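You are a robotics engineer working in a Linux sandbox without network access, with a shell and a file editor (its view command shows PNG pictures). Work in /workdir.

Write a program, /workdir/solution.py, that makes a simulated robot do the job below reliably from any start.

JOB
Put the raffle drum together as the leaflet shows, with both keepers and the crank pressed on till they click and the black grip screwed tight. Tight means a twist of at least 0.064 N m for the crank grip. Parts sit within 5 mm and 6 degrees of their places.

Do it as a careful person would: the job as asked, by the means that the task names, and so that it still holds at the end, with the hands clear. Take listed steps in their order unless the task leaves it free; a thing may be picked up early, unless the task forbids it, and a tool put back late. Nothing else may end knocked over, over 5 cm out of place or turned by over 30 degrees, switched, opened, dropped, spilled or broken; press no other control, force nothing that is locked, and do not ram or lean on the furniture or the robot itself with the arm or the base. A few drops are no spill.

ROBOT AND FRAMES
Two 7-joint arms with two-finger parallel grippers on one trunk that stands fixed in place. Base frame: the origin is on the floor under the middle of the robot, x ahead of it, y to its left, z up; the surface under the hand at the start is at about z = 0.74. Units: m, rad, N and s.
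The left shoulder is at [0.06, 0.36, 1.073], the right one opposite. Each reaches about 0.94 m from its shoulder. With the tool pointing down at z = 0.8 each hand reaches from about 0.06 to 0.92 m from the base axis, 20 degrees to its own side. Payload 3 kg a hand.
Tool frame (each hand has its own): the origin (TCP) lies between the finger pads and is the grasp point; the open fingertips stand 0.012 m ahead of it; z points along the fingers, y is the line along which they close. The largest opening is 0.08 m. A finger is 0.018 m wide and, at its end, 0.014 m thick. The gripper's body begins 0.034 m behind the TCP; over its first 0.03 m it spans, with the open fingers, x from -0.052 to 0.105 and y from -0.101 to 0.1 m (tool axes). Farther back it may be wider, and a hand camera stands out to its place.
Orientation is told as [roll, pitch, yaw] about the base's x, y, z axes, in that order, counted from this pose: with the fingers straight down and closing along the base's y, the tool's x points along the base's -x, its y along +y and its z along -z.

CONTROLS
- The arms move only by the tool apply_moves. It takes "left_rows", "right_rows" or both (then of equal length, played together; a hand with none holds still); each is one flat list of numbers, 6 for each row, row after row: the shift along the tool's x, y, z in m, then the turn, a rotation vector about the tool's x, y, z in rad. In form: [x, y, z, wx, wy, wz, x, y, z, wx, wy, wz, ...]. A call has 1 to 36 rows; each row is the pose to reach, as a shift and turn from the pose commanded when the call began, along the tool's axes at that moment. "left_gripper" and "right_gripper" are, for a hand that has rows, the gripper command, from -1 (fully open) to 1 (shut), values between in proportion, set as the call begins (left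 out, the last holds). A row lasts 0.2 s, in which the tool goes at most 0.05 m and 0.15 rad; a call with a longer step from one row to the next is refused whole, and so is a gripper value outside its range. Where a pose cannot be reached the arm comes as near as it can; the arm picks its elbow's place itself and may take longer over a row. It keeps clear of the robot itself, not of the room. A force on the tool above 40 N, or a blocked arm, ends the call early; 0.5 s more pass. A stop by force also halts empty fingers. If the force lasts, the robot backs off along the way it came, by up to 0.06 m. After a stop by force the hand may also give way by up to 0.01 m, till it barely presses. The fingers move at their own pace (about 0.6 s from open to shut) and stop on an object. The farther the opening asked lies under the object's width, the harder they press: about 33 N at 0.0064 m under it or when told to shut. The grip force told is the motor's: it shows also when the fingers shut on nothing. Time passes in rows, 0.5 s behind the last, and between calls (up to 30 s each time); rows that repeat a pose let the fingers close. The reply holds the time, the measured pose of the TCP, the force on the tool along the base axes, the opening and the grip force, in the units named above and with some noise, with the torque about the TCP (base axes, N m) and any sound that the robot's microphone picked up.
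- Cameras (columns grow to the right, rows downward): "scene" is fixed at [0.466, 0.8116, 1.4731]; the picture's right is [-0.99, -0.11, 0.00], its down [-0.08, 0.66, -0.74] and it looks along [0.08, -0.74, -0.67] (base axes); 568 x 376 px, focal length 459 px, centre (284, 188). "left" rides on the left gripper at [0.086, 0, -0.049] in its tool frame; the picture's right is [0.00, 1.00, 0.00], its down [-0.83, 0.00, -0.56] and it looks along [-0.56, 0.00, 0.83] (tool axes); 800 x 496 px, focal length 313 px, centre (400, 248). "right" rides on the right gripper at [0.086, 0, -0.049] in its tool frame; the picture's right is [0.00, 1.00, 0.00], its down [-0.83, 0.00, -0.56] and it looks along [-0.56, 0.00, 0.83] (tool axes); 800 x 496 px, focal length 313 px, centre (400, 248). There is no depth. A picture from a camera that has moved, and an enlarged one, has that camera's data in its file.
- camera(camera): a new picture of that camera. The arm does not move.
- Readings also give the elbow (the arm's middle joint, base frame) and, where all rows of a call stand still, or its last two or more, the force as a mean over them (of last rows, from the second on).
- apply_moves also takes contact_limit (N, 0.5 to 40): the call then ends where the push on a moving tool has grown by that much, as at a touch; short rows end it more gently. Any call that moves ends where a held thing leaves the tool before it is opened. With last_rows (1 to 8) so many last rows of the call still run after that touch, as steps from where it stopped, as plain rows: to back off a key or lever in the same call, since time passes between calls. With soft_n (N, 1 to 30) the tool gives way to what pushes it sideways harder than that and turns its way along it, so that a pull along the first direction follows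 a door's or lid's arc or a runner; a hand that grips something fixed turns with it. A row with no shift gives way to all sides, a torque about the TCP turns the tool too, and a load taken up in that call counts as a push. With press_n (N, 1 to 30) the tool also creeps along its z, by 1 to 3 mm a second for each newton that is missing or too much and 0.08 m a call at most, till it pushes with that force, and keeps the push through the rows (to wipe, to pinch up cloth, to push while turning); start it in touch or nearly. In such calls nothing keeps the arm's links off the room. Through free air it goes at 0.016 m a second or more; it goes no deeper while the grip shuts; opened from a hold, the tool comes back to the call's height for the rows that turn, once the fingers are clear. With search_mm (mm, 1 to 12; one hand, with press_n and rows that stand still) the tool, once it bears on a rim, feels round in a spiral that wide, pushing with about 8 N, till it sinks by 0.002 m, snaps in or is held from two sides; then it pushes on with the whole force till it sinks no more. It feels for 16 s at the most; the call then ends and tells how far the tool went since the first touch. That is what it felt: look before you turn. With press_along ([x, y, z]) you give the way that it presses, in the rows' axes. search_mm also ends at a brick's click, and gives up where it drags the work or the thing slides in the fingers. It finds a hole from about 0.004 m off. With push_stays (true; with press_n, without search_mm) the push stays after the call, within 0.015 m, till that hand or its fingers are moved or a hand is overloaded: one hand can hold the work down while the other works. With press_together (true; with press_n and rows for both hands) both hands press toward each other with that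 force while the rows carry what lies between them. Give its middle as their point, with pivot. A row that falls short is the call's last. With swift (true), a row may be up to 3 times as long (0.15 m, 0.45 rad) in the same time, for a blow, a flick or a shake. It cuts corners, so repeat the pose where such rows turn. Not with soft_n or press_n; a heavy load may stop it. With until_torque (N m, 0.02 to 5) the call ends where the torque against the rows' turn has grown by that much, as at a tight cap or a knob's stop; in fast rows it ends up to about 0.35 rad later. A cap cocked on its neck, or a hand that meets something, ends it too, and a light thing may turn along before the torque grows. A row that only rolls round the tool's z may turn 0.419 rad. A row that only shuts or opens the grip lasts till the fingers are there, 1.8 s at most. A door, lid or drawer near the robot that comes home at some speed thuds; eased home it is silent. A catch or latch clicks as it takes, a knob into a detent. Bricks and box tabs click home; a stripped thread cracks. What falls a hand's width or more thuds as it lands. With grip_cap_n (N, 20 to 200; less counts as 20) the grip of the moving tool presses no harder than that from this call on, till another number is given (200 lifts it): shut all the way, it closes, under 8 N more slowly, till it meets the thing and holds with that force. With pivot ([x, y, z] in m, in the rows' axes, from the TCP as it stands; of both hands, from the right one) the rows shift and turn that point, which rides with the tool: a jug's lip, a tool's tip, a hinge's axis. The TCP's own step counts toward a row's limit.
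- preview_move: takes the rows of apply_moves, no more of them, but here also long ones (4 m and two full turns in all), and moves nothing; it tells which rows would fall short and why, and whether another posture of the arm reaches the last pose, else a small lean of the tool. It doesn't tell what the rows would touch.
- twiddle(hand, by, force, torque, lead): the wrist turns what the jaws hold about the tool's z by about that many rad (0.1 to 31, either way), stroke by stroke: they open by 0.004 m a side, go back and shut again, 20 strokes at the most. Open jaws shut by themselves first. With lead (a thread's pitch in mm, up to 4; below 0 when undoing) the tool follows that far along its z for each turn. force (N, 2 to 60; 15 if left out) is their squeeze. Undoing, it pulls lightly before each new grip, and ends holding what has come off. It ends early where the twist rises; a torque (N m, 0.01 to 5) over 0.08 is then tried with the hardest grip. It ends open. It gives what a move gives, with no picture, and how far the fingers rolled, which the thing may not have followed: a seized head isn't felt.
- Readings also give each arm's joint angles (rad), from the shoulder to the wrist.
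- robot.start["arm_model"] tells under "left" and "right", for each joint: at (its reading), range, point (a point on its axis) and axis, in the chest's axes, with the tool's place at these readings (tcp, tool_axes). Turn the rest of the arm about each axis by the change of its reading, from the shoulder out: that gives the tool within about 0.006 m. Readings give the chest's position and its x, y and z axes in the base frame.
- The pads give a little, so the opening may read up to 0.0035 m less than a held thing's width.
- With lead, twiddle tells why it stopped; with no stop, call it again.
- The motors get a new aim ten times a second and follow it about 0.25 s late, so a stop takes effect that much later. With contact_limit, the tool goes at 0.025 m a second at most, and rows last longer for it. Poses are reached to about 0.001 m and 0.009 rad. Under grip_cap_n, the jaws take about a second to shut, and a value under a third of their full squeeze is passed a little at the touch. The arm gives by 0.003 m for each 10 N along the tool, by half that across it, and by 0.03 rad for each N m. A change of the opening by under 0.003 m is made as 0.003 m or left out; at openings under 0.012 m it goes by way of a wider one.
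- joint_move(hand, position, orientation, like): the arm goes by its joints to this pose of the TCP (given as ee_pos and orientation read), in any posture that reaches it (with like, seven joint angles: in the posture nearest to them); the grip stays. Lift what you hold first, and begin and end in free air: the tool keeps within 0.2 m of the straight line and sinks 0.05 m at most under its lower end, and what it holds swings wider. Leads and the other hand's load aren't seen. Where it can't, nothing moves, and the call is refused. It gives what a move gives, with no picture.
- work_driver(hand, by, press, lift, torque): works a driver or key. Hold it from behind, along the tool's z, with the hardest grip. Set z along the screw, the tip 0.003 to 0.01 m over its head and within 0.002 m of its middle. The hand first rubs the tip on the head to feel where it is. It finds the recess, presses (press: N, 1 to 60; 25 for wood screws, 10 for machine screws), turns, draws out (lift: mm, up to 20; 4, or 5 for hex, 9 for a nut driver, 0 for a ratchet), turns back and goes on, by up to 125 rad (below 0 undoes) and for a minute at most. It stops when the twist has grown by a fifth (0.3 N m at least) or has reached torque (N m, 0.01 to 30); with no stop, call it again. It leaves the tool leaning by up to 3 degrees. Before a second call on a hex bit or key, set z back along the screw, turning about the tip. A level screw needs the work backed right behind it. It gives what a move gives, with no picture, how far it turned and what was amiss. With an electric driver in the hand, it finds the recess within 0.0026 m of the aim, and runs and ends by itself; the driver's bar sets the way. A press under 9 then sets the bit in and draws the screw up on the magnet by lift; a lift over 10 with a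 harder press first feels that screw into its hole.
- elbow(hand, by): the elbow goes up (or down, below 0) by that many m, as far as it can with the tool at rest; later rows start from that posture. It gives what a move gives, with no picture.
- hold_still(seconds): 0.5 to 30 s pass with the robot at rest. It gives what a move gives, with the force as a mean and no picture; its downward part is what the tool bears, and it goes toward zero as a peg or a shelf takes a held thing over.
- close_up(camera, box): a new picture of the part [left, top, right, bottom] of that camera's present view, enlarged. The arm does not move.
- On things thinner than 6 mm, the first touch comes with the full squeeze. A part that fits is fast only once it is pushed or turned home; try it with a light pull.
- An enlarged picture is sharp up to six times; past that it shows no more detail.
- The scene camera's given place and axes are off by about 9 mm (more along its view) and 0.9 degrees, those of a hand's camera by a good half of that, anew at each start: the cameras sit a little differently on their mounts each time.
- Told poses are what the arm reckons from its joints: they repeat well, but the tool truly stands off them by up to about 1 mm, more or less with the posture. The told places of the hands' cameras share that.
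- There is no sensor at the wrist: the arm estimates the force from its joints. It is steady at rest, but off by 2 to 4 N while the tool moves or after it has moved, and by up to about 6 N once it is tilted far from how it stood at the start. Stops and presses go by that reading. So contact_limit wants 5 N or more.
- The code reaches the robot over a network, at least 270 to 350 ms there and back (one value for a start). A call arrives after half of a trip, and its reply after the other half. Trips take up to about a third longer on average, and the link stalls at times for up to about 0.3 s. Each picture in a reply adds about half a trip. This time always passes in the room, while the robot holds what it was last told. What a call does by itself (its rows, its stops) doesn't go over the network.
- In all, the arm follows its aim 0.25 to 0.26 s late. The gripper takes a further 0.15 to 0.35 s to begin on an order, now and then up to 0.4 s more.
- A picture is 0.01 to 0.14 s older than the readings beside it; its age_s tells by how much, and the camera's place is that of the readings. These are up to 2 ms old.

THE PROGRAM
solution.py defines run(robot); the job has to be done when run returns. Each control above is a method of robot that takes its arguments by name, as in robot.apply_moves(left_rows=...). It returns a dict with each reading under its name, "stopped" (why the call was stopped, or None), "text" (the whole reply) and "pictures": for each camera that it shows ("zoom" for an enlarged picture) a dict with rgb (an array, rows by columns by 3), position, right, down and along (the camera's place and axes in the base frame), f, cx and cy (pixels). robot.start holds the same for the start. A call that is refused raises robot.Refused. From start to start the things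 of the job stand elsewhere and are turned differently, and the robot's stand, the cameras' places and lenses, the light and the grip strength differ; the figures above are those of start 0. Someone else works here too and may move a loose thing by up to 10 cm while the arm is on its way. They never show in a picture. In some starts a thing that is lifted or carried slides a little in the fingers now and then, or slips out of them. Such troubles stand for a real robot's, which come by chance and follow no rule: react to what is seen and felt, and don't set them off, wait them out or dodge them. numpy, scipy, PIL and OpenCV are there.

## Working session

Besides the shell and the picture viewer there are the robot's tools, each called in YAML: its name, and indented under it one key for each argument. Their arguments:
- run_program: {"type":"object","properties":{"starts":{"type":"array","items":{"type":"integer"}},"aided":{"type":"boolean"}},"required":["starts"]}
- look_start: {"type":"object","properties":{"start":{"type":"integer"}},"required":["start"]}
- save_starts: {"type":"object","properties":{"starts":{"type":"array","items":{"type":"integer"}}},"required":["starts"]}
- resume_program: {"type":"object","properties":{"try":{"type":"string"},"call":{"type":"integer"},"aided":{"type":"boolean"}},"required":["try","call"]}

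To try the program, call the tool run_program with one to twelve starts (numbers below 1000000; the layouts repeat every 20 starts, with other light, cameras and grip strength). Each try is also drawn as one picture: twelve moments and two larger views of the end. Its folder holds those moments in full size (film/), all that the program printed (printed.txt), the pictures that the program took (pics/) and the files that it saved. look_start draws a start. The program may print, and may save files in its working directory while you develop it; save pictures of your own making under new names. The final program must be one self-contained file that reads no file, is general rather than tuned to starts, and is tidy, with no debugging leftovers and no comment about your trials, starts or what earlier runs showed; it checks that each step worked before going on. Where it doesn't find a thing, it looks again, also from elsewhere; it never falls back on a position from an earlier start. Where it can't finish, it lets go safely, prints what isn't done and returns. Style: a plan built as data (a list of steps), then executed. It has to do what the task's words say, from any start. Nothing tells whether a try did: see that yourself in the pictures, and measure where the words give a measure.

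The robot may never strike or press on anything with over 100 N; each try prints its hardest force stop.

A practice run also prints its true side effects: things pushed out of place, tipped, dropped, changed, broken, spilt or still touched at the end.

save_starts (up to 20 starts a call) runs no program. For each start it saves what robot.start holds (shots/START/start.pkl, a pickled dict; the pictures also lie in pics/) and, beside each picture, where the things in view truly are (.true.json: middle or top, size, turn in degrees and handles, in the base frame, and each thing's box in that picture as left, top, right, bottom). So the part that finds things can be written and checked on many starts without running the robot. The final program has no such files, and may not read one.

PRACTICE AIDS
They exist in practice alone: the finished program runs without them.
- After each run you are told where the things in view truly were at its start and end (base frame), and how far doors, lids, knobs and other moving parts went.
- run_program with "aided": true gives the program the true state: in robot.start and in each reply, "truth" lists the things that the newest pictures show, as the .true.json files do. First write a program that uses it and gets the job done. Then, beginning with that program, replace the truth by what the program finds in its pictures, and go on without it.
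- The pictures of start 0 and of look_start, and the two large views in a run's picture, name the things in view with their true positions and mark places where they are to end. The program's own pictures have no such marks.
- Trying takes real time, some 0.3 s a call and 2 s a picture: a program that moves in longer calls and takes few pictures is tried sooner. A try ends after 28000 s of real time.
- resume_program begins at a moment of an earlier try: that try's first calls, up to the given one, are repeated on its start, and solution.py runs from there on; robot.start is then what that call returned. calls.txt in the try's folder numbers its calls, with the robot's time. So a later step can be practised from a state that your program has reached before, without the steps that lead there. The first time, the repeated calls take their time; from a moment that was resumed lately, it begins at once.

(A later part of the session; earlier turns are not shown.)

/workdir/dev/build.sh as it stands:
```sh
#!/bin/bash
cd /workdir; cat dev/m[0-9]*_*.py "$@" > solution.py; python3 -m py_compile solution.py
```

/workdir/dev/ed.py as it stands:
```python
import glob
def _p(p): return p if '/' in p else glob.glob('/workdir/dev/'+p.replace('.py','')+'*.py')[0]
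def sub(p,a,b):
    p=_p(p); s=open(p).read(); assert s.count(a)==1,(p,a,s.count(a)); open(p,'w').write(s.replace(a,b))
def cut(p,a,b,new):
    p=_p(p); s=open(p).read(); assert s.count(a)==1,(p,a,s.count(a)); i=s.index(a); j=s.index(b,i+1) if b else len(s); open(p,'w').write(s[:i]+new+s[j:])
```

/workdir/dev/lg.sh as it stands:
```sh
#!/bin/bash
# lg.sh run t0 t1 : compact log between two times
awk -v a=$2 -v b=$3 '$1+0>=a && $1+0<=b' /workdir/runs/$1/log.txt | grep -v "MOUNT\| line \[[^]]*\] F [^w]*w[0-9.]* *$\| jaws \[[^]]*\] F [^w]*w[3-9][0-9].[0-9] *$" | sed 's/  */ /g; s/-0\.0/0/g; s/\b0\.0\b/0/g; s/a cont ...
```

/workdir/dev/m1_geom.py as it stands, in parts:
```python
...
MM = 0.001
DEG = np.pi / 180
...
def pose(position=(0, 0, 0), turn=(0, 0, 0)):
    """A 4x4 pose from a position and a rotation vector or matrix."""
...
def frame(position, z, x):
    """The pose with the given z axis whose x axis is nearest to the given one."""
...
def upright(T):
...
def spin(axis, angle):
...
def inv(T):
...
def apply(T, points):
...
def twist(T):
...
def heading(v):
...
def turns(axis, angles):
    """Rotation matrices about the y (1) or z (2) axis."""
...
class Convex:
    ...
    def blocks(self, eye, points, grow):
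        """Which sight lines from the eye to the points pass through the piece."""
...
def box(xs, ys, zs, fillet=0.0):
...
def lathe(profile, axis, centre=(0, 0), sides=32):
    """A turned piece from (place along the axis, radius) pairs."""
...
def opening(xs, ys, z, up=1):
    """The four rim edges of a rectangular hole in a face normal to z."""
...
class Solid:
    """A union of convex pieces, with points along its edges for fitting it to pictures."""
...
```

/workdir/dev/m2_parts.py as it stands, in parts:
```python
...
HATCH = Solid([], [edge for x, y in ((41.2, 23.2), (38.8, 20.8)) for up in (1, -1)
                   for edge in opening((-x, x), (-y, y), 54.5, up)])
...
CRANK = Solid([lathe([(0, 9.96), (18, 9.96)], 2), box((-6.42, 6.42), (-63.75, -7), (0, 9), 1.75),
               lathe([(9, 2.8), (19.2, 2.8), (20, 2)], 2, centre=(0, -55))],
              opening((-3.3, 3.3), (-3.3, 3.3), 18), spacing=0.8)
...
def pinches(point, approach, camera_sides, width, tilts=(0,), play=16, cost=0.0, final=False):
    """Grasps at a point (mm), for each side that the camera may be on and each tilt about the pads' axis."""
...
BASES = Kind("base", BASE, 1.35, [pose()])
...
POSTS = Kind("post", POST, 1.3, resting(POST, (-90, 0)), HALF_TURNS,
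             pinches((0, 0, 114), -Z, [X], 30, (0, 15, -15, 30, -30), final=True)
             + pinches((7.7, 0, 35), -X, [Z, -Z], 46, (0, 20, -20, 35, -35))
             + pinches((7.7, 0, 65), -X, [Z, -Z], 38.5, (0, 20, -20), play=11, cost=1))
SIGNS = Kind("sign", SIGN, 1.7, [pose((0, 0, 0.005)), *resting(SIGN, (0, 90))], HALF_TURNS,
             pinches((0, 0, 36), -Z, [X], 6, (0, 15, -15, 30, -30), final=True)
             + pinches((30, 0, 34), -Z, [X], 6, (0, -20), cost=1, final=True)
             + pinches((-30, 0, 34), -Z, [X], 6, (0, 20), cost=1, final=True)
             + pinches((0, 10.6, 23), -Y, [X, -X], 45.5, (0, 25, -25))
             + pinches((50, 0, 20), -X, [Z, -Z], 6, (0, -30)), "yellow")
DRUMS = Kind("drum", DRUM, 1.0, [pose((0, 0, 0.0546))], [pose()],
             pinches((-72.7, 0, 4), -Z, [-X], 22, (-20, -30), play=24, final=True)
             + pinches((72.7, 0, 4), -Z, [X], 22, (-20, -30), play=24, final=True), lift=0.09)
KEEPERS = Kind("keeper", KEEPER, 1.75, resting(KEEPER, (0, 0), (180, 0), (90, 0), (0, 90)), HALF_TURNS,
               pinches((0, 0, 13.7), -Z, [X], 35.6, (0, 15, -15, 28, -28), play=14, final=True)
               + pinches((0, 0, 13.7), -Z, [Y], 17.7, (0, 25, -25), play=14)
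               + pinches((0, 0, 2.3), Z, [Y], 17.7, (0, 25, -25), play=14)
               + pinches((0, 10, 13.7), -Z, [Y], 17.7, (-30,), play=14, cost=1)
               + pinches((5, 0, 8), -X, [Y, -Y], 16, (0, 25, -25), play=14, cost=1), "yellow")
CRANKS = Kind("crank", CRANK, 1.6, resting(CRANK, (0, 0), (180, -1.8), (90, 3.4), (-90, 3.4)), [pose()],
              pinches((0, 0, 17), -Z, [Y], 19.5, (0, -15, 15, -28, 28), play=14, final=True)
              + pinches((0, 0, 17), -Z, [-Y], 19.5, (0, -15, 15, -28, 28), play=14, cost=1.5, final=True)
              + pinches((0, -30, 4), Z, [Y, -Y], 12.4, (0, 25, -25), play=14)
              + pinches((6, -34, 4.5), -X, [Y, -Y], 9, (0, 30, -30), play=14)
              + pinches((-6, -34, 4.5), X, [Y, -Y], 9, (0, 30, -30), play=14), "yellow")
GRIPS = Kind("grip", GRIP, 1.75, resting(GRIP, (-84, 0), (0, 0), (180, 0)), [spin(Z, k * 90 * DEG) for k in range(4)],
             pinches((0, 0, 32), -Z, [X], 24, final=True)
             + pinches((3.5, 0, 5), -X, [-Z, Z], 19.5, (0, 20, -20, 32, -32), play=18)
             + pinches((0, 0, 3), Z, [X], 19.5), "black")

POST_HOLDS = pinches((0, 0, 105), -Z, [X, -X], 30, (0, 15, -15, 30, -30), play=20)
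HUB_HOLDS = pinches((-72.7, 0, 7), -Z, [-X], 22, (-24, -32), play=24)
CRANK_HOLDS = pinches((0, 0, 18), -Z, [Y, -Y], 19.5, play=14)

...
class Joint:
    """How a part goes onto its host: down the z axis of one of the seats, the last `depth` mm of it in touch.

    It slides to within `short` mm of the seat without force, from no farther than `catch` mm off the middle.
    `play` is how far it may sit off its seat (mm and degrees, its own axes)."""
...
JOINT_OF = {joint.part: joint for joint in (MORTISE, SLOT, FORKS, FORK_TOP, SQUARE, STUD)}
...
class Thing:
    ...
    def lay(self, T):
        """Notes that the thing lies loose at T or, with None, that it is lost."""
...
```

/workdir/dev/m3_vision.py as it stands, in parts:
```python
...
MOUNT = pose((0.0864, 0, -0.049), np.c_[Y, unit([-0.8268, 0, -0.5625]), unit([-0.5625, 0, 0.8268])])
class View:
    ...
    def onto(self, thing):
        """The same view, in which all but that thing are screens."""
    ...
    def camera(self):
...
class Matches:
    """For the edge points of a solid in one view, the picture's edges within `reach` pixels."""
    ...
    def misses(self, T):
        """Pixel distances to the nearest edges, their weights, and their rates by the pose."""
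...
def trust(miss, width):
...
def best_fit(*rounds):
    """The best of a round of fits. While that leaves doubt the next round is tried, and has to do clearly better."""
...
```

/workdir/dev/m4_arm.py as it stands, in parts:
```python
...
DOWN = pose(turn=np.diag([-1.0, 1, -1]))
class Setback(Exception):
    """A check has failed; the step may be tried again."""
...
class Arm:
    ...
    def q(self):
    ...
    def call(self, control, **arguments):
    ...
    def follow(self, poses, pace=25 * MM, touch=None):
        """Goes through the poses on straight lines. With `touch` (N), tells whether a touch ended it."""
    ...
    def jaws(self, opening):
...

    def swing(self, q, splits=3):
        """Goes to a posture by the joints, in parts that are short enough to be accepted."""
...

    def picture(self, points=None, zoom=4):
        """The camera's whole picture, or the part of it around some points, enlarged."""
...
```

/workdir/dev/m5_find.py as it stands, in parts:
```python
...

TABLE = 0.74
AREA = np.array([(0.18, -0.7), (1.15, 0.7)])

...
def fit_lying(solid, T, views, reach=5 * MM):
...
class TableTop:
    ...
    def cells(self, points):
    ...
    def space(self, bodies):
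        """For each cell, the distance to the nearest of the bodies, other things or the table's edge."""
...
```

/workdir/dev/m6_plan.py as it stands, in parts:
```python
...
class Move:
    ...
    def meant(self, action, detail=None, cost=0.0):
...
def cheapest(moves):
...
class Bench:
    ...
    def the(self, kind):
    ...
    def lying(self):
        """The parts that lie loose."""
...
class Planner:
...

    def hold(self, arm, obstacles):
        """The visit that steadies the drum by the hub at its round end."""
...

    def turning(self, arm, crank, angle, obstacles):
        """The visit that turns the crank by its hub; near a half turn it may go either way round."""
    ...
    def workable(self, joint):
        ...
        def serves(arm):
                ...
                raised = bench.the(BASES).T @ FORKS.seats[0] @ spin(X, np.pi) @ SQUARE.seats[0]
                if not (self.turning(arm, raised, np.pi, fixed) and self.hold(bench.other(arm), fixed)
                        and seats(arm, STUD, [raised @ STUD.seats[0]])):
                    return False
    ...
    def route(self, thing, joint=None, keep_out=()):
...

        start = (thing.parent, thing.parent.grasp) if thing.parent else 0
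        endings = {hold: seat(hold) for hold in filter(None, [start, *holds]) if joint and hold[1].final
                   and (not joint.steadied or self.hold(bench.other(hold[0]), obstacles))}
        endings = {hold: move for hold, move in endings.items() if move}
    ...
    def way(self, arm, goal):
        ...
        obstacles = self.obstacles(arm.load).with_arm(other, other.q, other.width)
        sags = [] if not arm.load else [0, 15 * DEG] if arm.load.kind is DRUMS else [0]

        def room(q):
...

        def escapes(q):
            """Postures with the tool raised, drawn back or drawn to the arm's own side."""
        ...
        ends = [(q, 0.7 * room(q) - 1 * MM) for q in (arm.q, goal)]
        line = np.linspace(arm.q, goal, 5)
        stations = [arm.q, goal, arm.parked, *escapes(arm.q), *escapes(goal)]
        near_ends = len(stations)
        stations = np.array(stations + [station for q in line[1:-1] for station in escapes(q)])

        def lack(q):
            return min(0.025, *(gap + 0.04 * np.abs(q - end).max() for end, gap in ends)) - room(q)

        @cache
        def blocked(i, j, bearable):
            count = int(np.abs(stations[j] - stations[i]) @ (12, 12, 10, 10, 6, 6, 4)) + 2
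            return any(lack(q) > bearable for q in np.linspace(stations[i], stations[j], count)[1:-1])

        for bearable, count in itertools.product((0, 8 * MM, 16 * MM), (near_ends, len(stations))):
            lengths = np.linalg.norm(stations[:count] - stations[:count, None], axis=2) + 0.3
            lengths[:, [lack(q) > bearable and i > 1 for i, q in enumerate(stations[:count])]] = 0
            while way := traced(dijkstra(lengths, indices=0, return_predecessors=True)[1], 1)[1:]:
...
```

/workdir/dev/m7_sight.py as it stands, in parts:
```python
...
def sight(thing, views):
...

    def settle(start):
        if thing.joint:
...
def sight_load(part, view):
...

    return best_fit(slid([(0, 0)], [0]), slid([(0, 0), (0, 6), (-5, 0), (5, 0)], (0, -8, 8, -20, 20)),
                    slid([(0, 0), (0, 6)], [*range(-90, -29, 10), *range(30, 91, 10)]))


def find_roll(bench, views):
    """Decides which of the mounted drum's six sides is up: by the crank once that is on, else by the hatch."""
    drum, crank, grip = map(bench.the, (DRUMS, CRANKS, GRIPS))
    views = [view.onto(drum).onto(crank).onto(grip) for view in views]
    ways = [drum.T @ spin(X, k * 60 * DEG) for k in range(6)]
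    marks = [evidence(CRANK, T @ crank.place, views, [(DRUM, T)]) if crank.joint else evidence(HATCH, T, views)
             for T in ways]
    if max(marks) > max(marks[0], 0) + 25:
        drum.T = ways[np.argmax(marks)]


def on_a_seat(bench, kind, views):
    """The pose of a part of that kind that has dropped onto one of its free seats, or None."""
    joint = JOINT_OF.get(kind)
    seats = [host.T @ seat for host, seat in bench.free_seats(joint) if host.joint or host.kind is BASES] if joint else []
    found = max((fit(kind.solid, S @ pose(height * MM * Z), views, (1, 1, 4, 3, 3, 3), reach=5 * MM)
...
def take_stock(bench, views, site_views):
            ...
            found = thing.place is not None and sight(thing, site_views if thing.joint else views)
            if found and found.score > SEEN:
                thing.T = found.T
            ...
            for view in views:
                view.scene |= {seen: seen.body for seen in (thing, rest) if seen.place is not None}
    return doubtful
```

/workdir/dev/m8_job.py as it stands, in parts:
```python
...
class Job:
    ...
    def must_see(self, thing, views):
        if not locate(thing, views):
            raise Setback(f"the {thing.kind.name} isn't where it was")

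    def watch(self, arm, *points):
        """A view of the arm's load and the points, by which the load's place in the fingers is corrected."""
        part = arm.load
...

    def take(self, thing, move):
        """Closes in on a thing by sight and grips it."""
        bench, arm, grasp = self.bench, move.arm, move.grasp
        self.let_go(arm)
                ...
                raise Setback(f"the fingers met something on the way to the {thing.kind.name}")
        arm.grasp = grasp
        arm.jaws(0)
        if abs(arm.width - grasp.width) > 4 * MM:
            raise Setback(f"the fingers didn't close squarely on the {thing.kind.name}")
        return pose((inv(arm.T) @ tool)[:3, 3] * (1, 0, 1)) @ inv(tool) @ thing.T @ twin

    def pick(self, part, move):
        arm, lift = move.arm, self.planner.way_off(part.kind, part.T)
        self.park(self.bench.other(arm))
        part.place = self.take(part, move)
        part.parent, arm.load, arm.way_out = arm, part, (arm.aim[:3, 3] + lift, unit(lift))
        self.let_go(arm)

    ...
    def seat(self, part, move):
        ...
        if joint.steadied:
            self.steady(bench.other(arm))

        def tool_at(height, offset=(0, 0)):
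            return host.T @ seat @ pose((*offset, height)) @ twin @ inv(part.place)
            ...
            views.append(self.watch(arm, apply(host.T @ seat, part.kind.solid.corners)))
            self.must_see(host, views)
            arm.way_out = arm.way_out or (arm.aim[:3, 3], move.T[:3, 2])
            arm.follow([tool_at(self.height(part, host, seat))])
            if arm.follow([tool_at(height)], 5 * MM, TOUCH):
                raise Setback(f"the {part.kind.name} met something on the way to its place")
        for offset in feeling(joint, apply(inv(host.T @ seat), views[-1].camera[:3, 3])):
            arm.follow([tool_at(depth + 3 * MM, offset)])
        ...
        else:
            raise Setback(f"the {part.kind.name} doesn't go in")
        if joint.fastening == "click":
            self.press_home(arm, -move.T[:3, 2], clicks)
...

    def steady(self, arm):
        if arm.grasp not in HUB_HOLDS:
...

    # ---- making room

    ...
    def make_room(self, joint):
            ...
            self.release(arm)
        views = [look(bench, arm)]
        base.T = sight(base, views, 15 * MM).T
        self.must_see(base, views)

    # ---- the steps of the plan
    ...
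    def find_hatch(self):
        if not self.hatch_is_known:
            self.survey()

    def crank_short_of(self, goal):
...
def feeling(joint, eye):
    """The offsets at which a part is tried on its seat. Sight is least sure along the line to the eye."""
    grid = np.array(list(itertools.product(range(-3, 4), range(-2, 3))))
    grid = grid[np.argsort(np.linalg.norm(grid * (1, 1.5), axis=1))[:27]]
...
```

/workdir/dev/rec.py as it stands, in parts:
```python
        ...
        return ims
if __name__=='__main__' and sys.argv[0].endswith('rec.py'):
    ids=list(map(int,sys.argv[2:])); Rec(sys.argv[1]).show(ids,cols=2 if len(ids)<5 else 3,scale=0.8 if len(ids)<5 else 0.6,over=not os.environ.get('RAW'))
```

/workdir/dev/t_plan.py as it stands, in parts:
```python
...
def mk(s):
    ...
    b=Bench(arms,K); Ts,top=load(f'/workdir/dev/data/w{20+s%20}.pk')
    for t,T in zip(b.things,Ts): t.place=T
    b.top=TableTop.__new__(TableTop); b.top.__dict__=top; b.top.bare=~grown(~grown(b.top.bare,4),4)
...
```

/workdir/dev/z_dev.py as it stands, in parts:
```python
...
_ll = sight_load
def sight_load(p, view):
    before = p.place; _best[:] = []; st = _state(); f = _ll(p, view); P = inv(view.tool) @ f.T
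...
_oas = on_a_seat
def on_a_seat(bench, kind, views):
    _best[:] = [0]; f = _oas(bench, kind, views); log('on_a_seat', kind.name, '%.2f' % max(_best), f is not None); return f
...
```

```bash
cd /workdir && export OMP_NUM_THREADS=1 OPENBLAS_NUM_THREADS=1 && W=130 dev/lg.sh 026_start52 593 618 | grep sight; grep "search crank" runs/026_start52/log.txt; W=130 dev/lg.sh 026_start43 885 898 | grep sight; cat > /tmp/s.py <<'E'
exec(open('/workdir/dev/t_bundle.py').read())
ims=Rec('026_start52').show([51,78],None)+Rec('026_start51').show([64],None)
R=Rec('026_start43'); ids=[vs[-1] for k,i,vs,st,T,sc in R.rec if k=='sight' and KIT[i] is GRIPS and sc<0.5]; print(ids)
c=[vs[-1] for k,i,vs,st,T,sc in R.rec if k=='load' and KIT[i] is CRANKS]; ims+=R.show(ids[-1:]+c[-2:],None)
sheet(ims,'pics/a.png',3,0.55)
E
python3 /tmp/s.py; W=130 dev/lg.sh 026_start43 537 585 | grep "sight\|load\|height\|jaws"
```

```text
 605.4 sight crank [78] 0.54/1.00 [-3.3 -0.1 0 | 0 0 7.0] 
 611.3 sight crank [78, 79] 0.75/1.00 [-0.1 6.8 0.1 | 0 0 0.3] 
  34.1   search crank [0.456, -0.324, 0.74] True
 888.0 sight base [100] 0.00/0.00 [0 0 0 | 0 0 0] 
 888.0 sight drum [100] 0.96/0.10 [-0.3 -0.3 0.1 | 0.4 0 -0.2] seat[-3.1 0.9 0 | -179.1 0 0]
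 888.0 sight crank [100] 0.94/0.46 [-0.4 -1.3 0 | 0 0.1 -0.9] seat[0.5 0.2 -0.1 | 0 0.1 0.1]
 888.0 sight grip [100] 0.91/1.00 [0.3 0 1.7 | -0.2 0.2 0] seat[0.3 0 1.7 | -0.2 0.2 0]
 897.6 sight base [101] 0.00/0.00 [0 0 0 | 0 0 0] 
 897.6 sight drum [101] 0.67/0.05 [2.8 0.9 0.3 | 25.9 0 0] seat[-0.3 -0.1 -0.3 | -153.3 0 0]
 897.6 sight crank [101] 0.30/0.44 [-0.7 1.6 -0.2 | 0 -0.1 -0.2] seat[-0.2 1.8 -0.3 | 0 0 0]
 897.6 sight grip [101] 0.43/1.00 [0.2 0 -3.0 | 0.3 0 0] seat[0.4 0 -1.2 | 0.1 0.3 0]
[101]
 554.6 sight base [64] 1.00/0.06 [0 1.4 -0.1 | 0 0 -0.1] 
 554.6 sight drum [64] 0.85/0.78 [-0.4 0.5 -0.2 | 0 0 0.1] seat[-0.9 0.2 -0.2 | 9.2 0 -0.1]
 560.3 sight base [64, 65] 1.00/0.06 [0 0 -0.3 | 0 0 0.1] 
 560.3 sight drum [64, 65] 0.94/0.78 [0 0 0.2 | 0 0 -0.1] seat[-1.0 0.2 0.1 | 9.2 0 -0.2]
 564.7 . l jaws [0.5 0 0.1 | 0.1 0.3 0] F [0.1, -1.1, 3.7] w21.5 
 564.7 sight base [66] 1.00/0.04 [0 0 -0.1 | 0 0 -0.1] 
 564.7 sight drum [66] 0.97/0.44 [-0.2 0.1 -0.2 | 0 0 0.1] seat[-1.2 0.4 -0.1 | 9.2 0 -0.1]
 564.7 load crank 67 0.69 0.84 [-0.3 -0.1 0.2 | 0.1 0.4 1.1] vs grasp [-0.5 -0.1 0.5 | 0.1 0.4 1.1] SLID2
 564.7 sight base [67] 0.89/0.28 [1.2 -0.6 -1.1 | 0 0 -0.4] 
 564.7 sight drum [67] 0.95/0.26 [0.3 -0.9 0.7 | 0 0 0.1] seat[-0.8 -0.7 0.5 | 9.3 0 0]
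 564.7 height 65.7
 570.2 load crank 68 0.73 0.73 [0 0 0 | 0.1 0 0.1] vs grasp [-0.5 -0.1 0.5 | 0.2 0.4 1.2] 
 570.2 sight base [67, 68] 0.77/0.26 [-0.5 -0.2 -0.5 | 0 0 0] 
 570.2 sight drum [67, 68] 0.92/0.27 [-0.2 0.3 0 | 0 0 0] seat[-1.0 -0.4 0.5 | 9.2 0 0]
 570.2 height 25.8
 577.1 height 15.3
 581.5 height 14.0
```

View /workdir/pics/a.png

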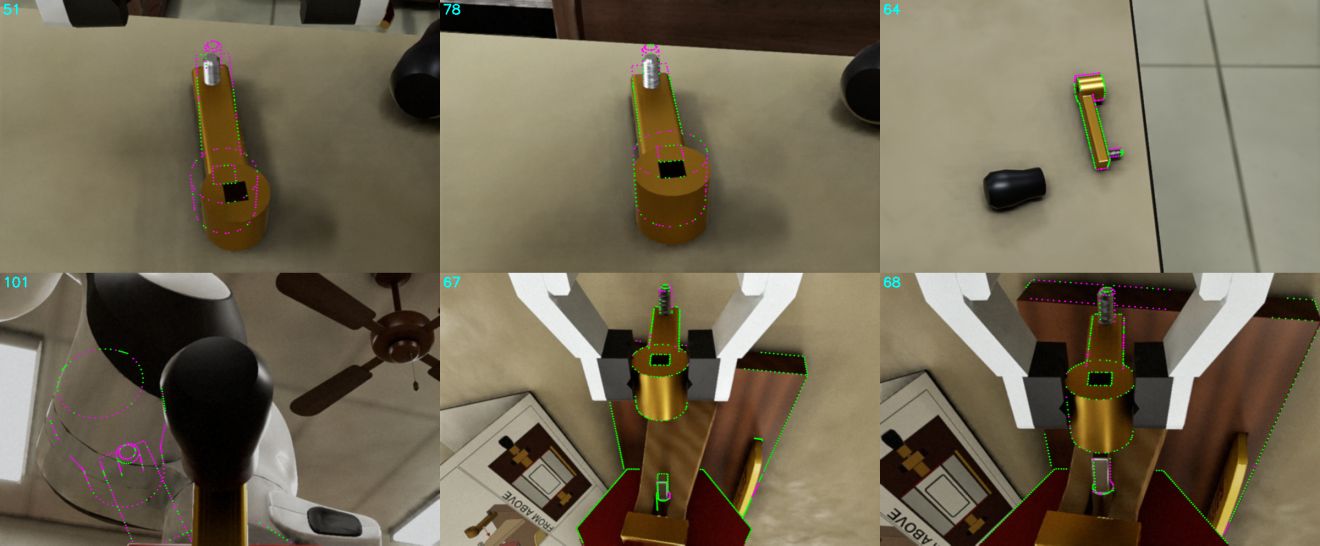

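```bash
cd /workdir && export OMP_NUM_THREADS=1 OPENBLAS_NUM_THREADS=1; cat > /tmp/c.py <<'E'
exec(open('/workdir/dev/t_bundle.py').read())
np.set_printoptions(precision=2,suppress=True,linewidth=170,sign=' ')
def adjoint(A):
    M=np.kron(np.eye(2),A[:3,:3]); M[:3,3:]=np.cross(A[:3,3],A[:3,:3].T).T; return M
def adjust(R,groups,widths,free):
    rot=np.zeros(6); fix0={}
    for V,S,T in groups:
        for v in V: v.a=int(R.views[v.id]['arm']=='right'); fix0[v.a]=R.views[v.id]['fix']
    Ts=[g[2] for g in groups]
    for w in widths:
        H=np.eye(6)/(0.5*DEG)**2; g=H@rot; blocks=[]; hit=[]
        for k,(V,S,T0) in enumerate(groups):
            T=Ts[k]; C=pose(apply(T,S.centre)); A=np.zeros((12,12)); b=np.zeros(12)
            A[:6,:6]=np.diag(1/(np.repeat([MM,DEG],3)*free)**2); b[2]=A[2,2]*(T[2,3]-T0[2,3])
            for v in V:
                v.fix=inv(MOUNT)@pose(turn=rot[3*v.a:3*v.a+3])@MOUNT@fix0[v.a]
                e,wt,J=Matches(v,S,T,int(w+2)).misses(T); hit+=list(np.abs(e)<1); wt=wt*trust(e,1.2*w)/(2+.3*w)**2
                F=np.zeros((len(e),12)); F[:,:6]=J@adjoint(inv(T)@C); F[:,6+3*v.a:9+3*v.a]=-(J@adjoint(inv(T)@v.tool))[:,3:]
                A+=F.T@(F*wt[:,None]); b+=F.T@(e*wt)
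            K=A[6:,:6]@np.linalg.inv(A[:6,:6]); H+=A[6:,6:]-K@A[:6,6:]; g+=b[6:]-K@b[:6]; blocks.append((A,b,C))
        d=-np.linalg.solve(H,g); rot+=d
        for k,(A,b,C) in enumerate(blocks):
            s=-np.linalg.solve(A[:6,:6],b[:6]+A[:6,6:]@d); Ts[k]=C@pose(s[:3],s[3:])@inv(C)@Ts[k]
        if w==widths[0]: h0=np.mean(hit)
    return rot/DEG,Ts,(h0,np.mean(hit))
if __name__=='__main__':
  for R in recs(sys.argv[1]):
    n=next(i for i,v in enumerate(R.views) if all(s[0] is not None for s in v['state'])); th=R.at(n); V=[R.view(i,th) for i in range(4)]
    for v in V: v.scene|={t:t.body for t in th}
    r1,Ts,h=adjust(R,[([v.onto(t) for v in V],t.kind.solid,t.T) for t in th[1:]],(6,5,4,3,2.5,2,2,2),(20,20,.5,.02,.02,10))
    G=[(V,k.solid,T) for k in (POSTS,KEEPERS,CRANKS,DRUMS,SIGNS) for V,T,_ in pairs([R],k)]
    r2,_,_=adjust(R,G,(6,4,3,3,3),(5,5,5,2,2,5))
    print(R.d[-2:],'survey',r1,np.array(h),'close',r2,'base',(Ts[0][:3,3]-th[1].T[:3,3])/MM,flush=True)
E
python3 /tmp/c.py '026_start4[1-4]' > /tmp/1.out & python3 /tmp/c.py '026_start4[57]'; python3 /tmp/c.py '026_start5*'; wait; cat /tmp/1.out
```

```text
45 survey [ 0.01  0.03  0.15  0.14 -0.19  0.33] [ 0.73  0.9 ] close [-0.25  0.1   0.29  0.16 -0.   -0.19] base [ 1.05 -1.38 -0.83]
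47 survey [-0.15  0.16  0.14 -0.17  0.11  0.18] [ 0.79  0.87] close [-0.09  0.04 -0.07  0.2   0.04  0.05] base [-0.68  0.82 -0.05]
51 survey [-0.   -0.1  -0.16  0.13 -0.19 -0.1 ] [ 0.86  0.89] close [ 0.01 -0.05  0.77 -0.14 -0.03  0.04] base [ 0.9  -0.19 -0.05]
52 survey [-0.26 -0.19  0.03 -0.08 -0.2   0.08] [ 0.75  0.86] close [-0.17  0.04 -0.24  0.18  0.08  0.64] base [ 1.32  1.33 -0.5 ]
41 survey [ 0.12  0.19 -0.3   0.22  0.1  -0.28] [ 0.76  0.85] close [-0.09 -0.07 -0.73  0.09  0.09 -0.  ] base [-1.5  -0.77 -0.28]
42 survey [-0.08  0.07  0.1   0.05 -0.21  0.03] [ 0.74  0.85] close [-0.08  0.11  0.05 -0.14  0.01 -0.  ] base [ 0.22 -0.08  0.01]
43 survey [-0.12 -0.18  0.16  0.06 -0.14  0.29] [ 0.79  0.88] close [ 0.07  0.12 -0.24  0.01  0.07  0.06] base [ 1.85 -0.59 -0.69]
44 survey [-0.05 -0.04  0.04  0.07  0.02  0.  ] [ 0.86  0.89] close [ 0.06  0.03  0.01  0.04  0.07 -0.56] base [-0.02 -0.2  -0.13]
```

```bash
cd /workdir && export OMP_NUM_THREADS=1 OPENBLAS_NUM_THREADS=1; cat > /tmp/g.py <<'E'
exec(open('/workdir/dev/t_bundle.py').read())
np.set_printoptions(precision=1,suppress=True,linewidth=170,sign=' ')
U=np.repeat([MM,DEG],3)
R=Rec('026_start52')
for n in (51,60,69,78):
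    th=R.at(n); c=th[7]; V=[R.view(n,th).onto(c)]
    print(n,[[round(10*fit_lying(CRANK,pose((x*MM,y*MM,0))@c.T,V,r*MM).score) for x in (-8,0,8) for y in (-8,0,8)] for r in (5,10)])
GU={CRANKS:Solid([box((-2.75,2.75),(-2.75,2.75),(0,17)),lathe([(-5,4),(0,4)],2)],spacing=.5),GRIPS:Solid([lathe([(0,2.8),(10.2,2.8),(11,2)],2)],spacing=.4)}
for R in recs('026_*')+recs('024_*'):
    L=[l for l in open(R.d+'/log.txt')]
    for n,(k,i,vs,st,P,sc) in enumerate(R.rec[:-3]):
        if k!='load' or KIT[i] not in GU: continue
        nx=R.rec[n+(2 if KIT[i] is CRANKS else 3)]; J=JOINT_OF[KIT[i]]
        if nx[0]=='sight' and KIT[nx[1]] is J.host and len(nx[2])==2:
            j=[a for a,l in enumerate(L) if 'load %s %d '%(KIT[i].name,vs[0]) in l][0]; tries=-1
            for l in L[j+1:]:
                if 'jaws' in l or 'PRINT' in l: break
                tries+='height' in l
                if tries==0 and 'touch' in l and 'stopped' not in l: dev=l[l.index('['):l.index(']')+1]
            th=R.at(vs[0]); V=[R.view(v,th).onto(th[nx[1]]) for v in nx[2]]; S=nx[4]@J.seats[0]; tip=pose((0,0,J.depth*MM))
            g=fit(GU[KIT[i]],S,V,(1,1,.01,.01,.01,.01),None,2*MM); g2=fit(GU[KIT[i]],S,V,(1,1,1,.01,.01,.01),None,2*MM)
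            off=feeling(J,apply(inv(S),V[1].camera[:3,3]))[min(tries,27)-1]/MM
            print(R.d[-10:],KIT[i].name,'tries',tries,off,'guide %.2f'%g.score,twist(inv(S)@g.T)[:2]/MM,'%.2f'%g2.score,twist(inv(S)@g2.T)[:3]/MM,dev)
E
python3 /tmp/g.py
```

```text
51 [[2, 2, 5, 2, 3, 5, 3, 2, 2], [2, 8, 9, 3, 8, 9, 2, 3, 3]]
60 [[2, 5, 5, 2, 3, 4, 2, 1, 2], [2, 9, 9, 3, 9, 9, 2, 4, 3]]
69 [[2, 3, 5, 5, 4, 4, 3, 2, 2], [3, 9, 9, 4, 9, 9, 3, 2, 3]]
78 [[2, 1, 5, 4, 5, 4, 3, 2, 2], [3, 4, 9, 4, 9, 9, 3, 3, 3]]
26_start41 crank tries 1 [ 0.  0.] guide 0.77 [-0.   0.1] 0.77 [-0.  -0.  -0.1] [-0.4 -0.3 0.3 | 0.1 0.1 -0.1]
26_start41 grip tries 1 [ 0.  0.] guide 0.80 [ 0.2  0.2] 0.79 [ 0.1  0.4  0.3] [0.1 0.3 -0.3 | 0.0 -0.2 -0.0]
26_start42 crank tries 1 [ 0.  0.] guide 0.82 [ 0. -0.] 0.81 [ 0.  -0.3 -0.3] [-0.6 -0.2 0.3 | -0.1 0.1 -0.1]
26_start42 grip tries 1 [ 0.  0.] guide 0.80 [-0.1  0.3] 0.80 [-0.2  0.3 -0. ] [-0.6 -0.2 0.4 | -0.0 0.2 -0.1]
26_start43 crank tries 3 [-0.1  1.2] guide 0.74 [ 0.7  0.2] 0.75 [ 0.7 -0.3 -0.6] [0.0 -0.2 0.2 | 0.1 0.0 0.1]
26_start43 grip tries 2 [ 0.1 -1.2] guide 0.86 [-0.  -0.1] 0.86 [-0.  -0.   0.2] [-0.4 0.3 0.0 | -0.2 -0.1 -0.2]
26_start52 crank tries 1 [ 0.  0.] guide 0.82 [-0.1 -0.1] 0.81 [-0.1 -0.1  0. ] [-0.3 -0.1 0.2 | -0.3 0.1 -0.1]
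26_start52 grip tries 1 [ 0.  0.] guide 0.77 [-0.1  0.2] 0.78 [-0.  -0.  -0.3] [0.3 0.2 0.1 | 0.1 -0.2 0.2]
024_start0 crank tries 1 [ 0.  0.] guide 0.81 [ 0.  0.] 0.82 [ 0.   0.3  0.3] [-0.2 0.2 0.3 | -0.1 -0.1 0.1]
024_start0 grip tries 1 [ 0.  0.] guide 0.79 [ 0.1 -0.1] 0.82 [ 0.1 -0.   0.4] [0.5 -0.3 0.0 | -0.1 -0.0 0.0]
024_start1 crank tries 1 [ 0.  0.] guide 0.72 [-0.  -0.1] 0.73 [-0.   0.6  1. ] [0.2 -0.2 -0.4 | -0.2 -0.1 0.1]
024_start3 crank tries 13 [-1.3 -2.3] guide 0.66 [-0.  -1.3] 0.66 [-0.  -1.1  0.4] [-0.1 0.1 0.1 | -0.3 -0.0 0.2]
024_start3 crank tries 13 [-1.3 -2.3] guide 0.69 [-0.  -0.2] 0.68 [-0.  -0.2  0. ] [-0.3 0.1 0.2 | -0.0 -0.2 -0.1]
024_start3 crank tries 13 [-1.3 -2.3] guide 0.70 [ 0.  -0.1] 0.70 [ 0.  -0.2 -0.3] [0.0 0.2 0.2 | 0.1 -0.0 -0.1]
024_start6 crank tries 1 [ 0.  0.] guide 0.77 [-0.  -0.1] 0.77 [-0.  -0.1 -0. ] [0.2 0.1 -3.2 | -0.1 0.1 -0.0]
024_start6 grip tries 1 [ 0.  0.] guide 0.78 [-0.1 -0.2] 0.88 [-0.5  0.6  1.3] [0.1 -0.0 0.2 | 0.0 0.1 0.0]
```

```bash
cd /workdir && export OMP_NUM_THREADS=1 OPENBLAS_NUM_THREADS=1 && python3 - <<'E'
import glob,re,numpy as np
A=[]
for f in glob.glob('runs/026_*/log.txt'):
    L=open(f).read().split('SEAT ')
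    for s in L[1:]:
        s=s[s.find('height'):]; s=s[:s.find('jaws')]
        d=[[float(x) for x in re.search(r'\[(.*?)\]',l).group(1).replace('|','').split()] for l in s.split('\n') if ' touch ' in l]
        if len(d)>=3: A.append(d[:3])
A=np.array(A)[:,:,[0,1,3,4]]; r=lambda x: np.sqrt((x**2).mean(0)).round(2); print(len(A),r(A[:,1]),r(A[:,1]-A[:,0]),np.median(abs(A[:,2]),0),np.median(abs(A[:,2]-A[:,1]),0))
exec(open('dev/ed.py').read())
sub('m5','TABLE = 0.74\n','TABLE = 0.741\n')
# ---- m2
cut('m2','POST_HOLDS = ','CRANK_HOLDS','''POST_HOLDS = (pinches((0, 0, 101), -Z, [X, -X], 31, (0, 8, -8), play=44)
              + pinches((0, 0, 106), -Z, [X, -X], 30, (15, -15, 30, -30), play=44, cost=0.5))
DRUM_HOLDS = sum((pinches((x, 0, 80), -Z, [X, -X], 30, (0, 15, -15, 30, -30), play=0) for x in (-40, 0)), [])
''')
cut('m2','    It slides to within `short`','JOINT_OF','''    It slides to within `short` mm of the seat without force, from no farther off than `catch` (mm along x and y).
    `play` is how far it may sit off its seat (mm and degrees). `guide` is the hole or pin that takes it."""
    part: Kind
    host: Kind
    seats: list
    depth: float
    short: float
    catch: tuple
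    play: tuple
    guide: Solid = None
    fastening: str = "loose"
    steadied: bool = False


MORTISE = Joint(POSTS, BASES, [pose((x, 0.01, 0.026)) for x in (-0.092, 0.092)], depth=19, short=4, catch=(0.6, 1.3),
                play=(1, 1, 0.6, 0.5, 1.5, 0.7), guide=Solid([], opening((-6.5, 6.5), (-20.5, 20.5), 0), 0.5))
SLOT = Joint(SIGNS, BASES, [pose((0, -0.058, 0.017))], depth=9, short=4, catch=(0.6, 0.5),
             play=(1, 1, 0.6, 3, 1, 1), guide=Solid([], opening((-60.7, 60.7), (-3.6, 3.6), 9), 0.5))
FORKS = Joint(DRUMS, BASES, [pose((0, 0.01, 0.126))], depth=35, short=5, catch=(0.8, 2),
              play=(1, 1, 0.6, 15, 0.1, 0.1))
FORK_TOP = Joint(KEEPERS, POSTS, [pose((0, 0, 0.113))], depth=11, short=5, catch=(1.1, 1.1),
                 play=(0.5, 0.5, 0.6, 1, 1, 1), fastening="click")
SQUARE = Joint(CRANKS, DRUMS, [frame((0.103, 0, 0), X, Y)], depth=17, short=7, catch=(0.7, 0.7),
               play=(1, 1, 0.6, 0.3, 0.3, 10), guide=Solid([box((-2.75, 2.75), (-2.75, 2.75), (0, 17))], spacing=0.5),
               fastening="click", steadied=True)
STUD = Joint(GRIPS, CRANKS, [pose((0, -0.055, 0.009))], depth=11, short=6.5, catch=(0.7, 0.7),
             play=(0.3, 0.3, 2, 0.3, 0.3, 0.01), fastening="thread", steadied=True)
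''')
# ---- m4
cut('m4','    def swing(self','    def picture','''    def swing(self, q):
        """Goes to a posture by the joints, in strides that the arm accepts."""
        stops = np.linspace(self.q, q, 4 * int(np.abs(q - self.q)[:6].max() / 0.9 + 1) + 1)
        while len(stops) > 1:
            stride = next((n for n in (4, 2, 3, 1, 5, 6, 8) if n < len(stops) and self.reaches(stops[n])), None)
            if stride is None:
                raise Setback(f"the {self.name} arm refused a move")
            stops = stops[stride:]

    def reaches(self, q):
        """Makes one move by the joints; tells whether it was accepted."""
        T = self.kin.tool(q)
        R = (T @ DOWN)[:3, :3]
        yaw = heading(R[:, 0])
        R = turns(2, -yaw) @ R
        angles = np.array([np.arctan2(-R[1, 2], R[1, 1]), np.arctan2(-R[2, 0], R[0, 0]), yaw])
        before, self.aim = self.aim, T
        try:
            stopped = self.call(self.robot.joint_move, hand=self.name, position=T[:3, 3].tolist(),
                                orientation=angles.tolist(), like=q.tolist())["stopped"]
        except self.robot.Refused:
            self.aim = before
            return False
        if stopped:
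            raise Setback(f"the {self.name} arm was stopped: {stopped}")
        return True

''')
# ---- m6
cut('m6','    def hold(self','    def turning','''    def hold(self, arm, joint, obstacles):
        """The visit that steadies the work: the far post is held against the crank's push, and fingertips on top
        of the drum keep it from turning with the grip."""
        if joint is SQUARE:
            thing = min(self.bench.mounted(POSTS), key=lambda post: post.seat[0, 3])
            T, grasps = thing.T, self.post_holds(thing)
        else:
            thing = self.bench.the(DRUMS)
            T, grasps = upright(thing.T), DRUM_HOLDS
        move = cheapest(self.reach(arm, grasp, T, obstacles) for grasp in grasps)
        return move and move.meant("hold", thing)

    def post_holds(self, post):
        """The grasps for a standing post; the pads have to stay under its keeper."""
        capped = any(keeper.parent is post for keeper in self.bench.mounted(KEEPERS))
        return [grasp for grasp in POST_HOLDS if not capped or grasp.G[2, 3] < 0.103]

''')
sub('m6','''self.turning(arm, raised, np.pi, fixed) and self.hold(bench.other(arm), fixed)
                        and seats(arm, STUD, [raised @ STUD.seats[0]])):''','''self.turning(arm, raised, np.pi, fixed) and seats(arm, STUD, [raised @ STUD.seats[0]])
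                        and all(self.hold(bench.other(arm), held, fixed) for held in {joint, STUD})):''')
sub('m6','''self.hold(bench.other(hold[0]), obstacles))}''','''steadied[hold[0]])}''')
sub('m6','''        start = (thing.parent, thing.parent.grasp)''','''        steadied = {arm: self.hold(bench.other(arm), joint, obstacles) for arm in bench.arms if joint and joint.steadied}
        start = (thing.parent, thing.parent.grasp)''')
sub('m6','''        @cache
        def blocked(i, j, bearable):
            count = int(np.abs(stations[j] - stations[i]) @ (12, 12, 10, 10, 6, 6, 4)) + 2
            return any(lack(q) > bearable for q in np.linspace(stations[i], stations[j], count)[1:-1])

        for bearable, count in itertools.product((0, 8 * MM, 16 * MM), (near_ends, len(stations))):
''','''        @cache
        def blocked(i, j, bearable):
            count = int(np.abs(stations[j] - stations[i]) @ (12, 12, 10, 10, 6, 6, 4)) + 2
            return any(lack(q) > bearable for q in np.linspace(stations[i], stations[j], count)[1:-1])

        for bearable, count in itertools.product((0, 1 * MM, 8 * MM, 16 * MM), (near_ends, len(stations))):
''')
sub('m6','''        def lack(q):
            return min(0.025, *(gap + 0.04 * np.abs(q - end).max() for end, gap in ends)) - room(q)
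''','''        def lack(q):
            """The room that is lacking; a load that strays from over the bare table counts as a little."""
            wanted = min(0.025, *(gap + 0.04 * np.abs(q - end).max() for end, gap in ends))
            return max(wanted - room(q), 0.5 * MM * (inland(q) < least_inland))
''')
sub('m6','''        def escapes(q):''','''        def inland(q):
            return space[tuple(bench.top.cells(kin.tool(q)[:3, 3]))] if arm.load else 0

        def escapes(q):''')
sub('m6','''        line = np.linspace(arm.q, goal, 5)
''','''        least_inland = 0.8 * min(inland(arm.q), inland(goal), 0.1)
''')
sub('m6','for q in line[1:-1] for station in escapes(q)])','for q in np.linspace(arm.q, goal, 5)[1:-1] for station in escapes(q)])')
sub('m6','''        sags = [] if''','''        space = arm.load and bench.top.space([])
        sags = [] if''')
# ---- m7
cut('m7','    def settle(start):','def sight_load','''    def settle(start, reach=5 * MM):
        if thing.joint:
            return fit(solid, start, own, thing.joint.play, reach=reach)
        if thing.parent:
            return fit(solid, start, own, (0.5, 0.5, 0.5, 0.7, 0.7, 0.7), thing.parent.T, reach)
        return fit_lying(solid, start, own, reach)

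    first, about = [T], [pose((x, y, 0)) @ T for x, y in itertools.product((0, -0.008, 0.008), repeat=2)]
    if thing.joint:
        first = [thing.parent.T @ thing.seat]
    if thing.joint is FORKS:
        first = [first[0] @ spin(X, twist(inv(first[0]) @ T)[3] + a * DEG) for a in (0, -10, 10, -22, 22)]
    if thing.joint is SQUARE:
        about += [T @ spin(Z, a * DEG) for a in (-10, 10, -20, 20)]
    return best_fit(map(settle, first), map(settle, [T]), (settle(start, 10 * MM) for start in about))


def locate(thing, views):
    """Corrects the place of a thing and of what it is mounted on; tells whether it is there."""
    if thing.joint:
        locate(thing.parent, views)
    found = sight(thing, views)
    if seen(found):
        thing.T = found.T
    return seen(found)


def seen(found):
    return found.score > SEEN and found.share > 0.12


def aim_at_guide(joint, host, seat, views):
    """Corrects the host's place by the very hole or pin that the part has to meet."""
    slack = (1, 1, 0.01, 0.01, 0.01, 1 if joint is SLOT else 0.01)
    found = fit(joint.guide, host.T @ seat, [view.onto(host) for view in views], slack, reach=2 * MM)
    if found.score > 0.65:
        host.T = found.T @ inv(seat)


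''')
cut('m7','    return best_fit(slid([(0, 0)]','def on_a_seat','''    return best_fit(slid([(0, 0)], [0]), slid([(0, 0), (0, 6), (-5, 0), (5, 0)], (0, -8, 8, -20, 20)),
                    slid(itertools.product((-12, 12, -20, 20, -28, 28), (-3, 4)), (0, -12, 12)),
                    slid([(0, 0), (0, 6)], [*range(-90, -29, 10), *range(30, 91, 10)]))


def find_roll(bench, views):
    """Decides which of the mounted drum's six sides is up: by the crank once that is on, else by the hatch."""
    drum, crank, grip = map(bench.the, (DRUMS, CRANKS, GRIPS))
    ways = [drum.T @ spin(X, k * 60 * DEG) for k in range(6)]
    if crank.joint:
        views = [view.onto(crank).onto(grip) for view in views]
        marks = [evidence(CRANK, fit(CRANK, T @ crank.seat, views, SQUARE.play).T, views) for T in ways]
    else:
        marks = [evidence(HATCH, T, [view.onto(drum) for view in views]) for T in ways]
    if max(marks) > max(marks[0], 0) + 25:
        drum.T = ways[np.argmax(marks)]


''')
sub('m7','if found and found.score > SEEN:','if found and seen(found):')
sub('m7','{seen: seen.body for seen in (thing, rest) if seen.place is not None}','{new: new.body for new in (thing, rest) if new.place is not None}')
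# ---- m8
sub('m8','''        if not locate(thing, views):
            raise Setback(f"the {thing.kind.name} isn't where it was")
''','''        if not locate(thing, views):
            if thing in self.bench.lying():
                thing.lay(None)
            raise Setback(f"the {thing.kind.name} isn't where it was")
''')
sub('m8','''            self.steady(bench.other(arm))

        def tool_at''','''            self.steady(bench.other(arm), joint)

        def tool_at''')
sub('m8','''            self.must_see(host, views)
''','''            self.must_see(host, views)
            if joint.guide:
                aim_at_guide(joint, host, seat, views)
''')
cut('m8','        for offset in feeling(','        else:\n            raise Setback(f"the {part.kind.name} doesn','''        lag = inv(arm.T) @ arm.aim
        for offset in feeling(joint, apply(inv(host.T @ seat), views[-1].camera[:3, 3])):
            arm.follow([tool_at(depth + 3 * MM, offset) @ lag])
            arm.follow([tool_at(-3 * MM, offset) @ lag], 1.5 * MM, TOUCH - 1)
            if self.height(part, host, seat) < joint.short * MM or arm.clicks > clicks:
                break
            arm.follow([tool_at(depth + 3 * MM, offset) @ lag])
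''')
cut('m8','    def steady(self','    # ---- making room','''    def steady(self, arm, joint):
        if arm.grasp in (POST_HOLDS if joint is SQUARE else DRUM_HOLDS):
            return
        move = needed(self.planner.hold(arm, joint, self.planner.obstacles()), "steady the drum")
        if joint is SQUARE:
            self.take(move.detail, move)
            return
        self.close_in(move.detail, move)
        if not arm.follow([pose(-0.022 * Z) @ arm.aim], 1.5 * MM, TOUCH - 1):
            raise Setback("the fingertips don't feel the drum")
        arm.follow([pose(-4 * MM * Z) @ arm.aim], 2 * MM)
        self.must_see(move.detail, [look(self.bench, arm, outline(move.detail))])

''')
sub('m8','''    def take(self, thing, move):
        """Closes in on a thing by sight and grips it."""
''','''    def close_in(self, thing, move):
        """Brings the open fingers to their place on a thing, by sight. Returns the tool's pose for that."""
''')
cut('m8','''        arm.grasp = grasp
        arm.jaws(0)''','    def pick','''        arm.grasp = grasp
        return tool

    def take(self, thing, move):
        """Grips a thing; returns its place in the fingers."""
        arm, tool = move.arm, self.close_in(thing, move)
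        arm.jaws(0)
        if abs(arm.width - move.grasp.width) > 3.5 * MM:
            raise Setback(f"the fingers didn't close squarely on the {thing.kind.name}")
        return pose((inv(arm.T) @ tool)[:3, 3] * (1, 0, 1)) @ inv(move.grasp.G)

''')
sub('m8','''        self.steady(bench.other(arm))
        self.take(grip''','''        self.steady(bench.other(arm), STUD)
        self.take(grip''')
sub('m8','''        views = [look(bench, arm)]
        base.T = sight(base, views, 15 * MM).T
        self.must_see(base, views)
''','''        self.survey()
''')
cut('m8','    grid = np.array(list(itertools.product(range(-3',None,'''    grid = np.array(list(itertools.product(range(-5, 6), repeat=2))) * joint.catch * 1.5 * MM
    return grid[np.argsort(np.linalg.norm(grid @ turns(2, heading(eye))[:2, :2] * (1, 1.5), axis=1))[:29]]
''')
E
dev/build.sh dev/z_dev.py; sed -i 's/^    if os.environ.get(.BRIEF.):/    if os.environ.get("BRIEF"):/; s/for t,T in zip(b.things,Ts): t.place=T/for t,T in zip(b.things,Ts): t.place=pose(MM*Z)@T/' dev/t_plan.py; time dev/pl.sh 0 4 5 6 7 9 10 13 14 15 16 17 18 19
```

```text
51 [0.33 0.29 0.18 0.13] [0.3  0.21 0.13 0.13] [0.3 0.3 0.1 0.1] [0.4 0.3 0.  0. ]
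0 |P |P |S |D |K |K |C |G 19s
4 |P |P |S |D |K |K seat:L1(2.2) |C SHIFT (0.72,0.03,-41)>(0.72,0.03,-81) n4 |G 19s
5 |P |P |S [10s] |D |K |K |C SHIFT (0.58,-0.02,3)>(0.55,-0.02,63) n6 ASIDE crank put:L0(0.5) [6s] |G 34s
6 |P |P |S |D |K |K |C SHIFT (0.71,0.04,-4)>(0.68,0.04,-74) n7 |G put:R1(0.3) [13s] 30s
7 |P |P |S SHIFT (0.58,0.10,95)>(0.55,0.07,65) n3 [8s] |D |K |K |C SHIFT (0.55,0.07,65)>(0.55,0.04,75) n2 |G put:L6(0.5) [10s] 44s
9 |P |P |S |D |K |K |C SHIFT (0.51,0.10,-70)>(0.51,0.10,-80) n1 |G 25s
10 |P |P |S |D |K |K |C |G put:R1(0.9) [15s] 31s
13 ASIDE keeper put:L5(1.0) |P pick:R11(2.1) |P |S |D |K put:L5(0.9) [6s] |K |C |G 24s
14 |P |P |S |D |K |K |C SHIFT (0.63,0.12,21)>(0.60,0.12,61) n4 |G 23s
15 |P |P |S |D |K |K |C SHIFT (0.68,0.02,165)>(0.65,0.02,155) n2 put:R0(0.9) seat:L0(2.2) [7s] |G turn(2.4) 28s
16 |P |P |S |D |K |K |C SHIFT (0.56,-0.02,-65)>(0.56,-0.02,-85) n2 |G 24s
17 |P |P |S |D |K |K |C |G ASIDE grip put:L6(0.5) 20s
18 |P |P |S |D |K |K |C |G 20s
19 |P |P |S |D |K |K |C |G put:R1(1.3) [13s] 29s
real	3m18.156s
user	6m4.642s
sys	0m2.342s
```

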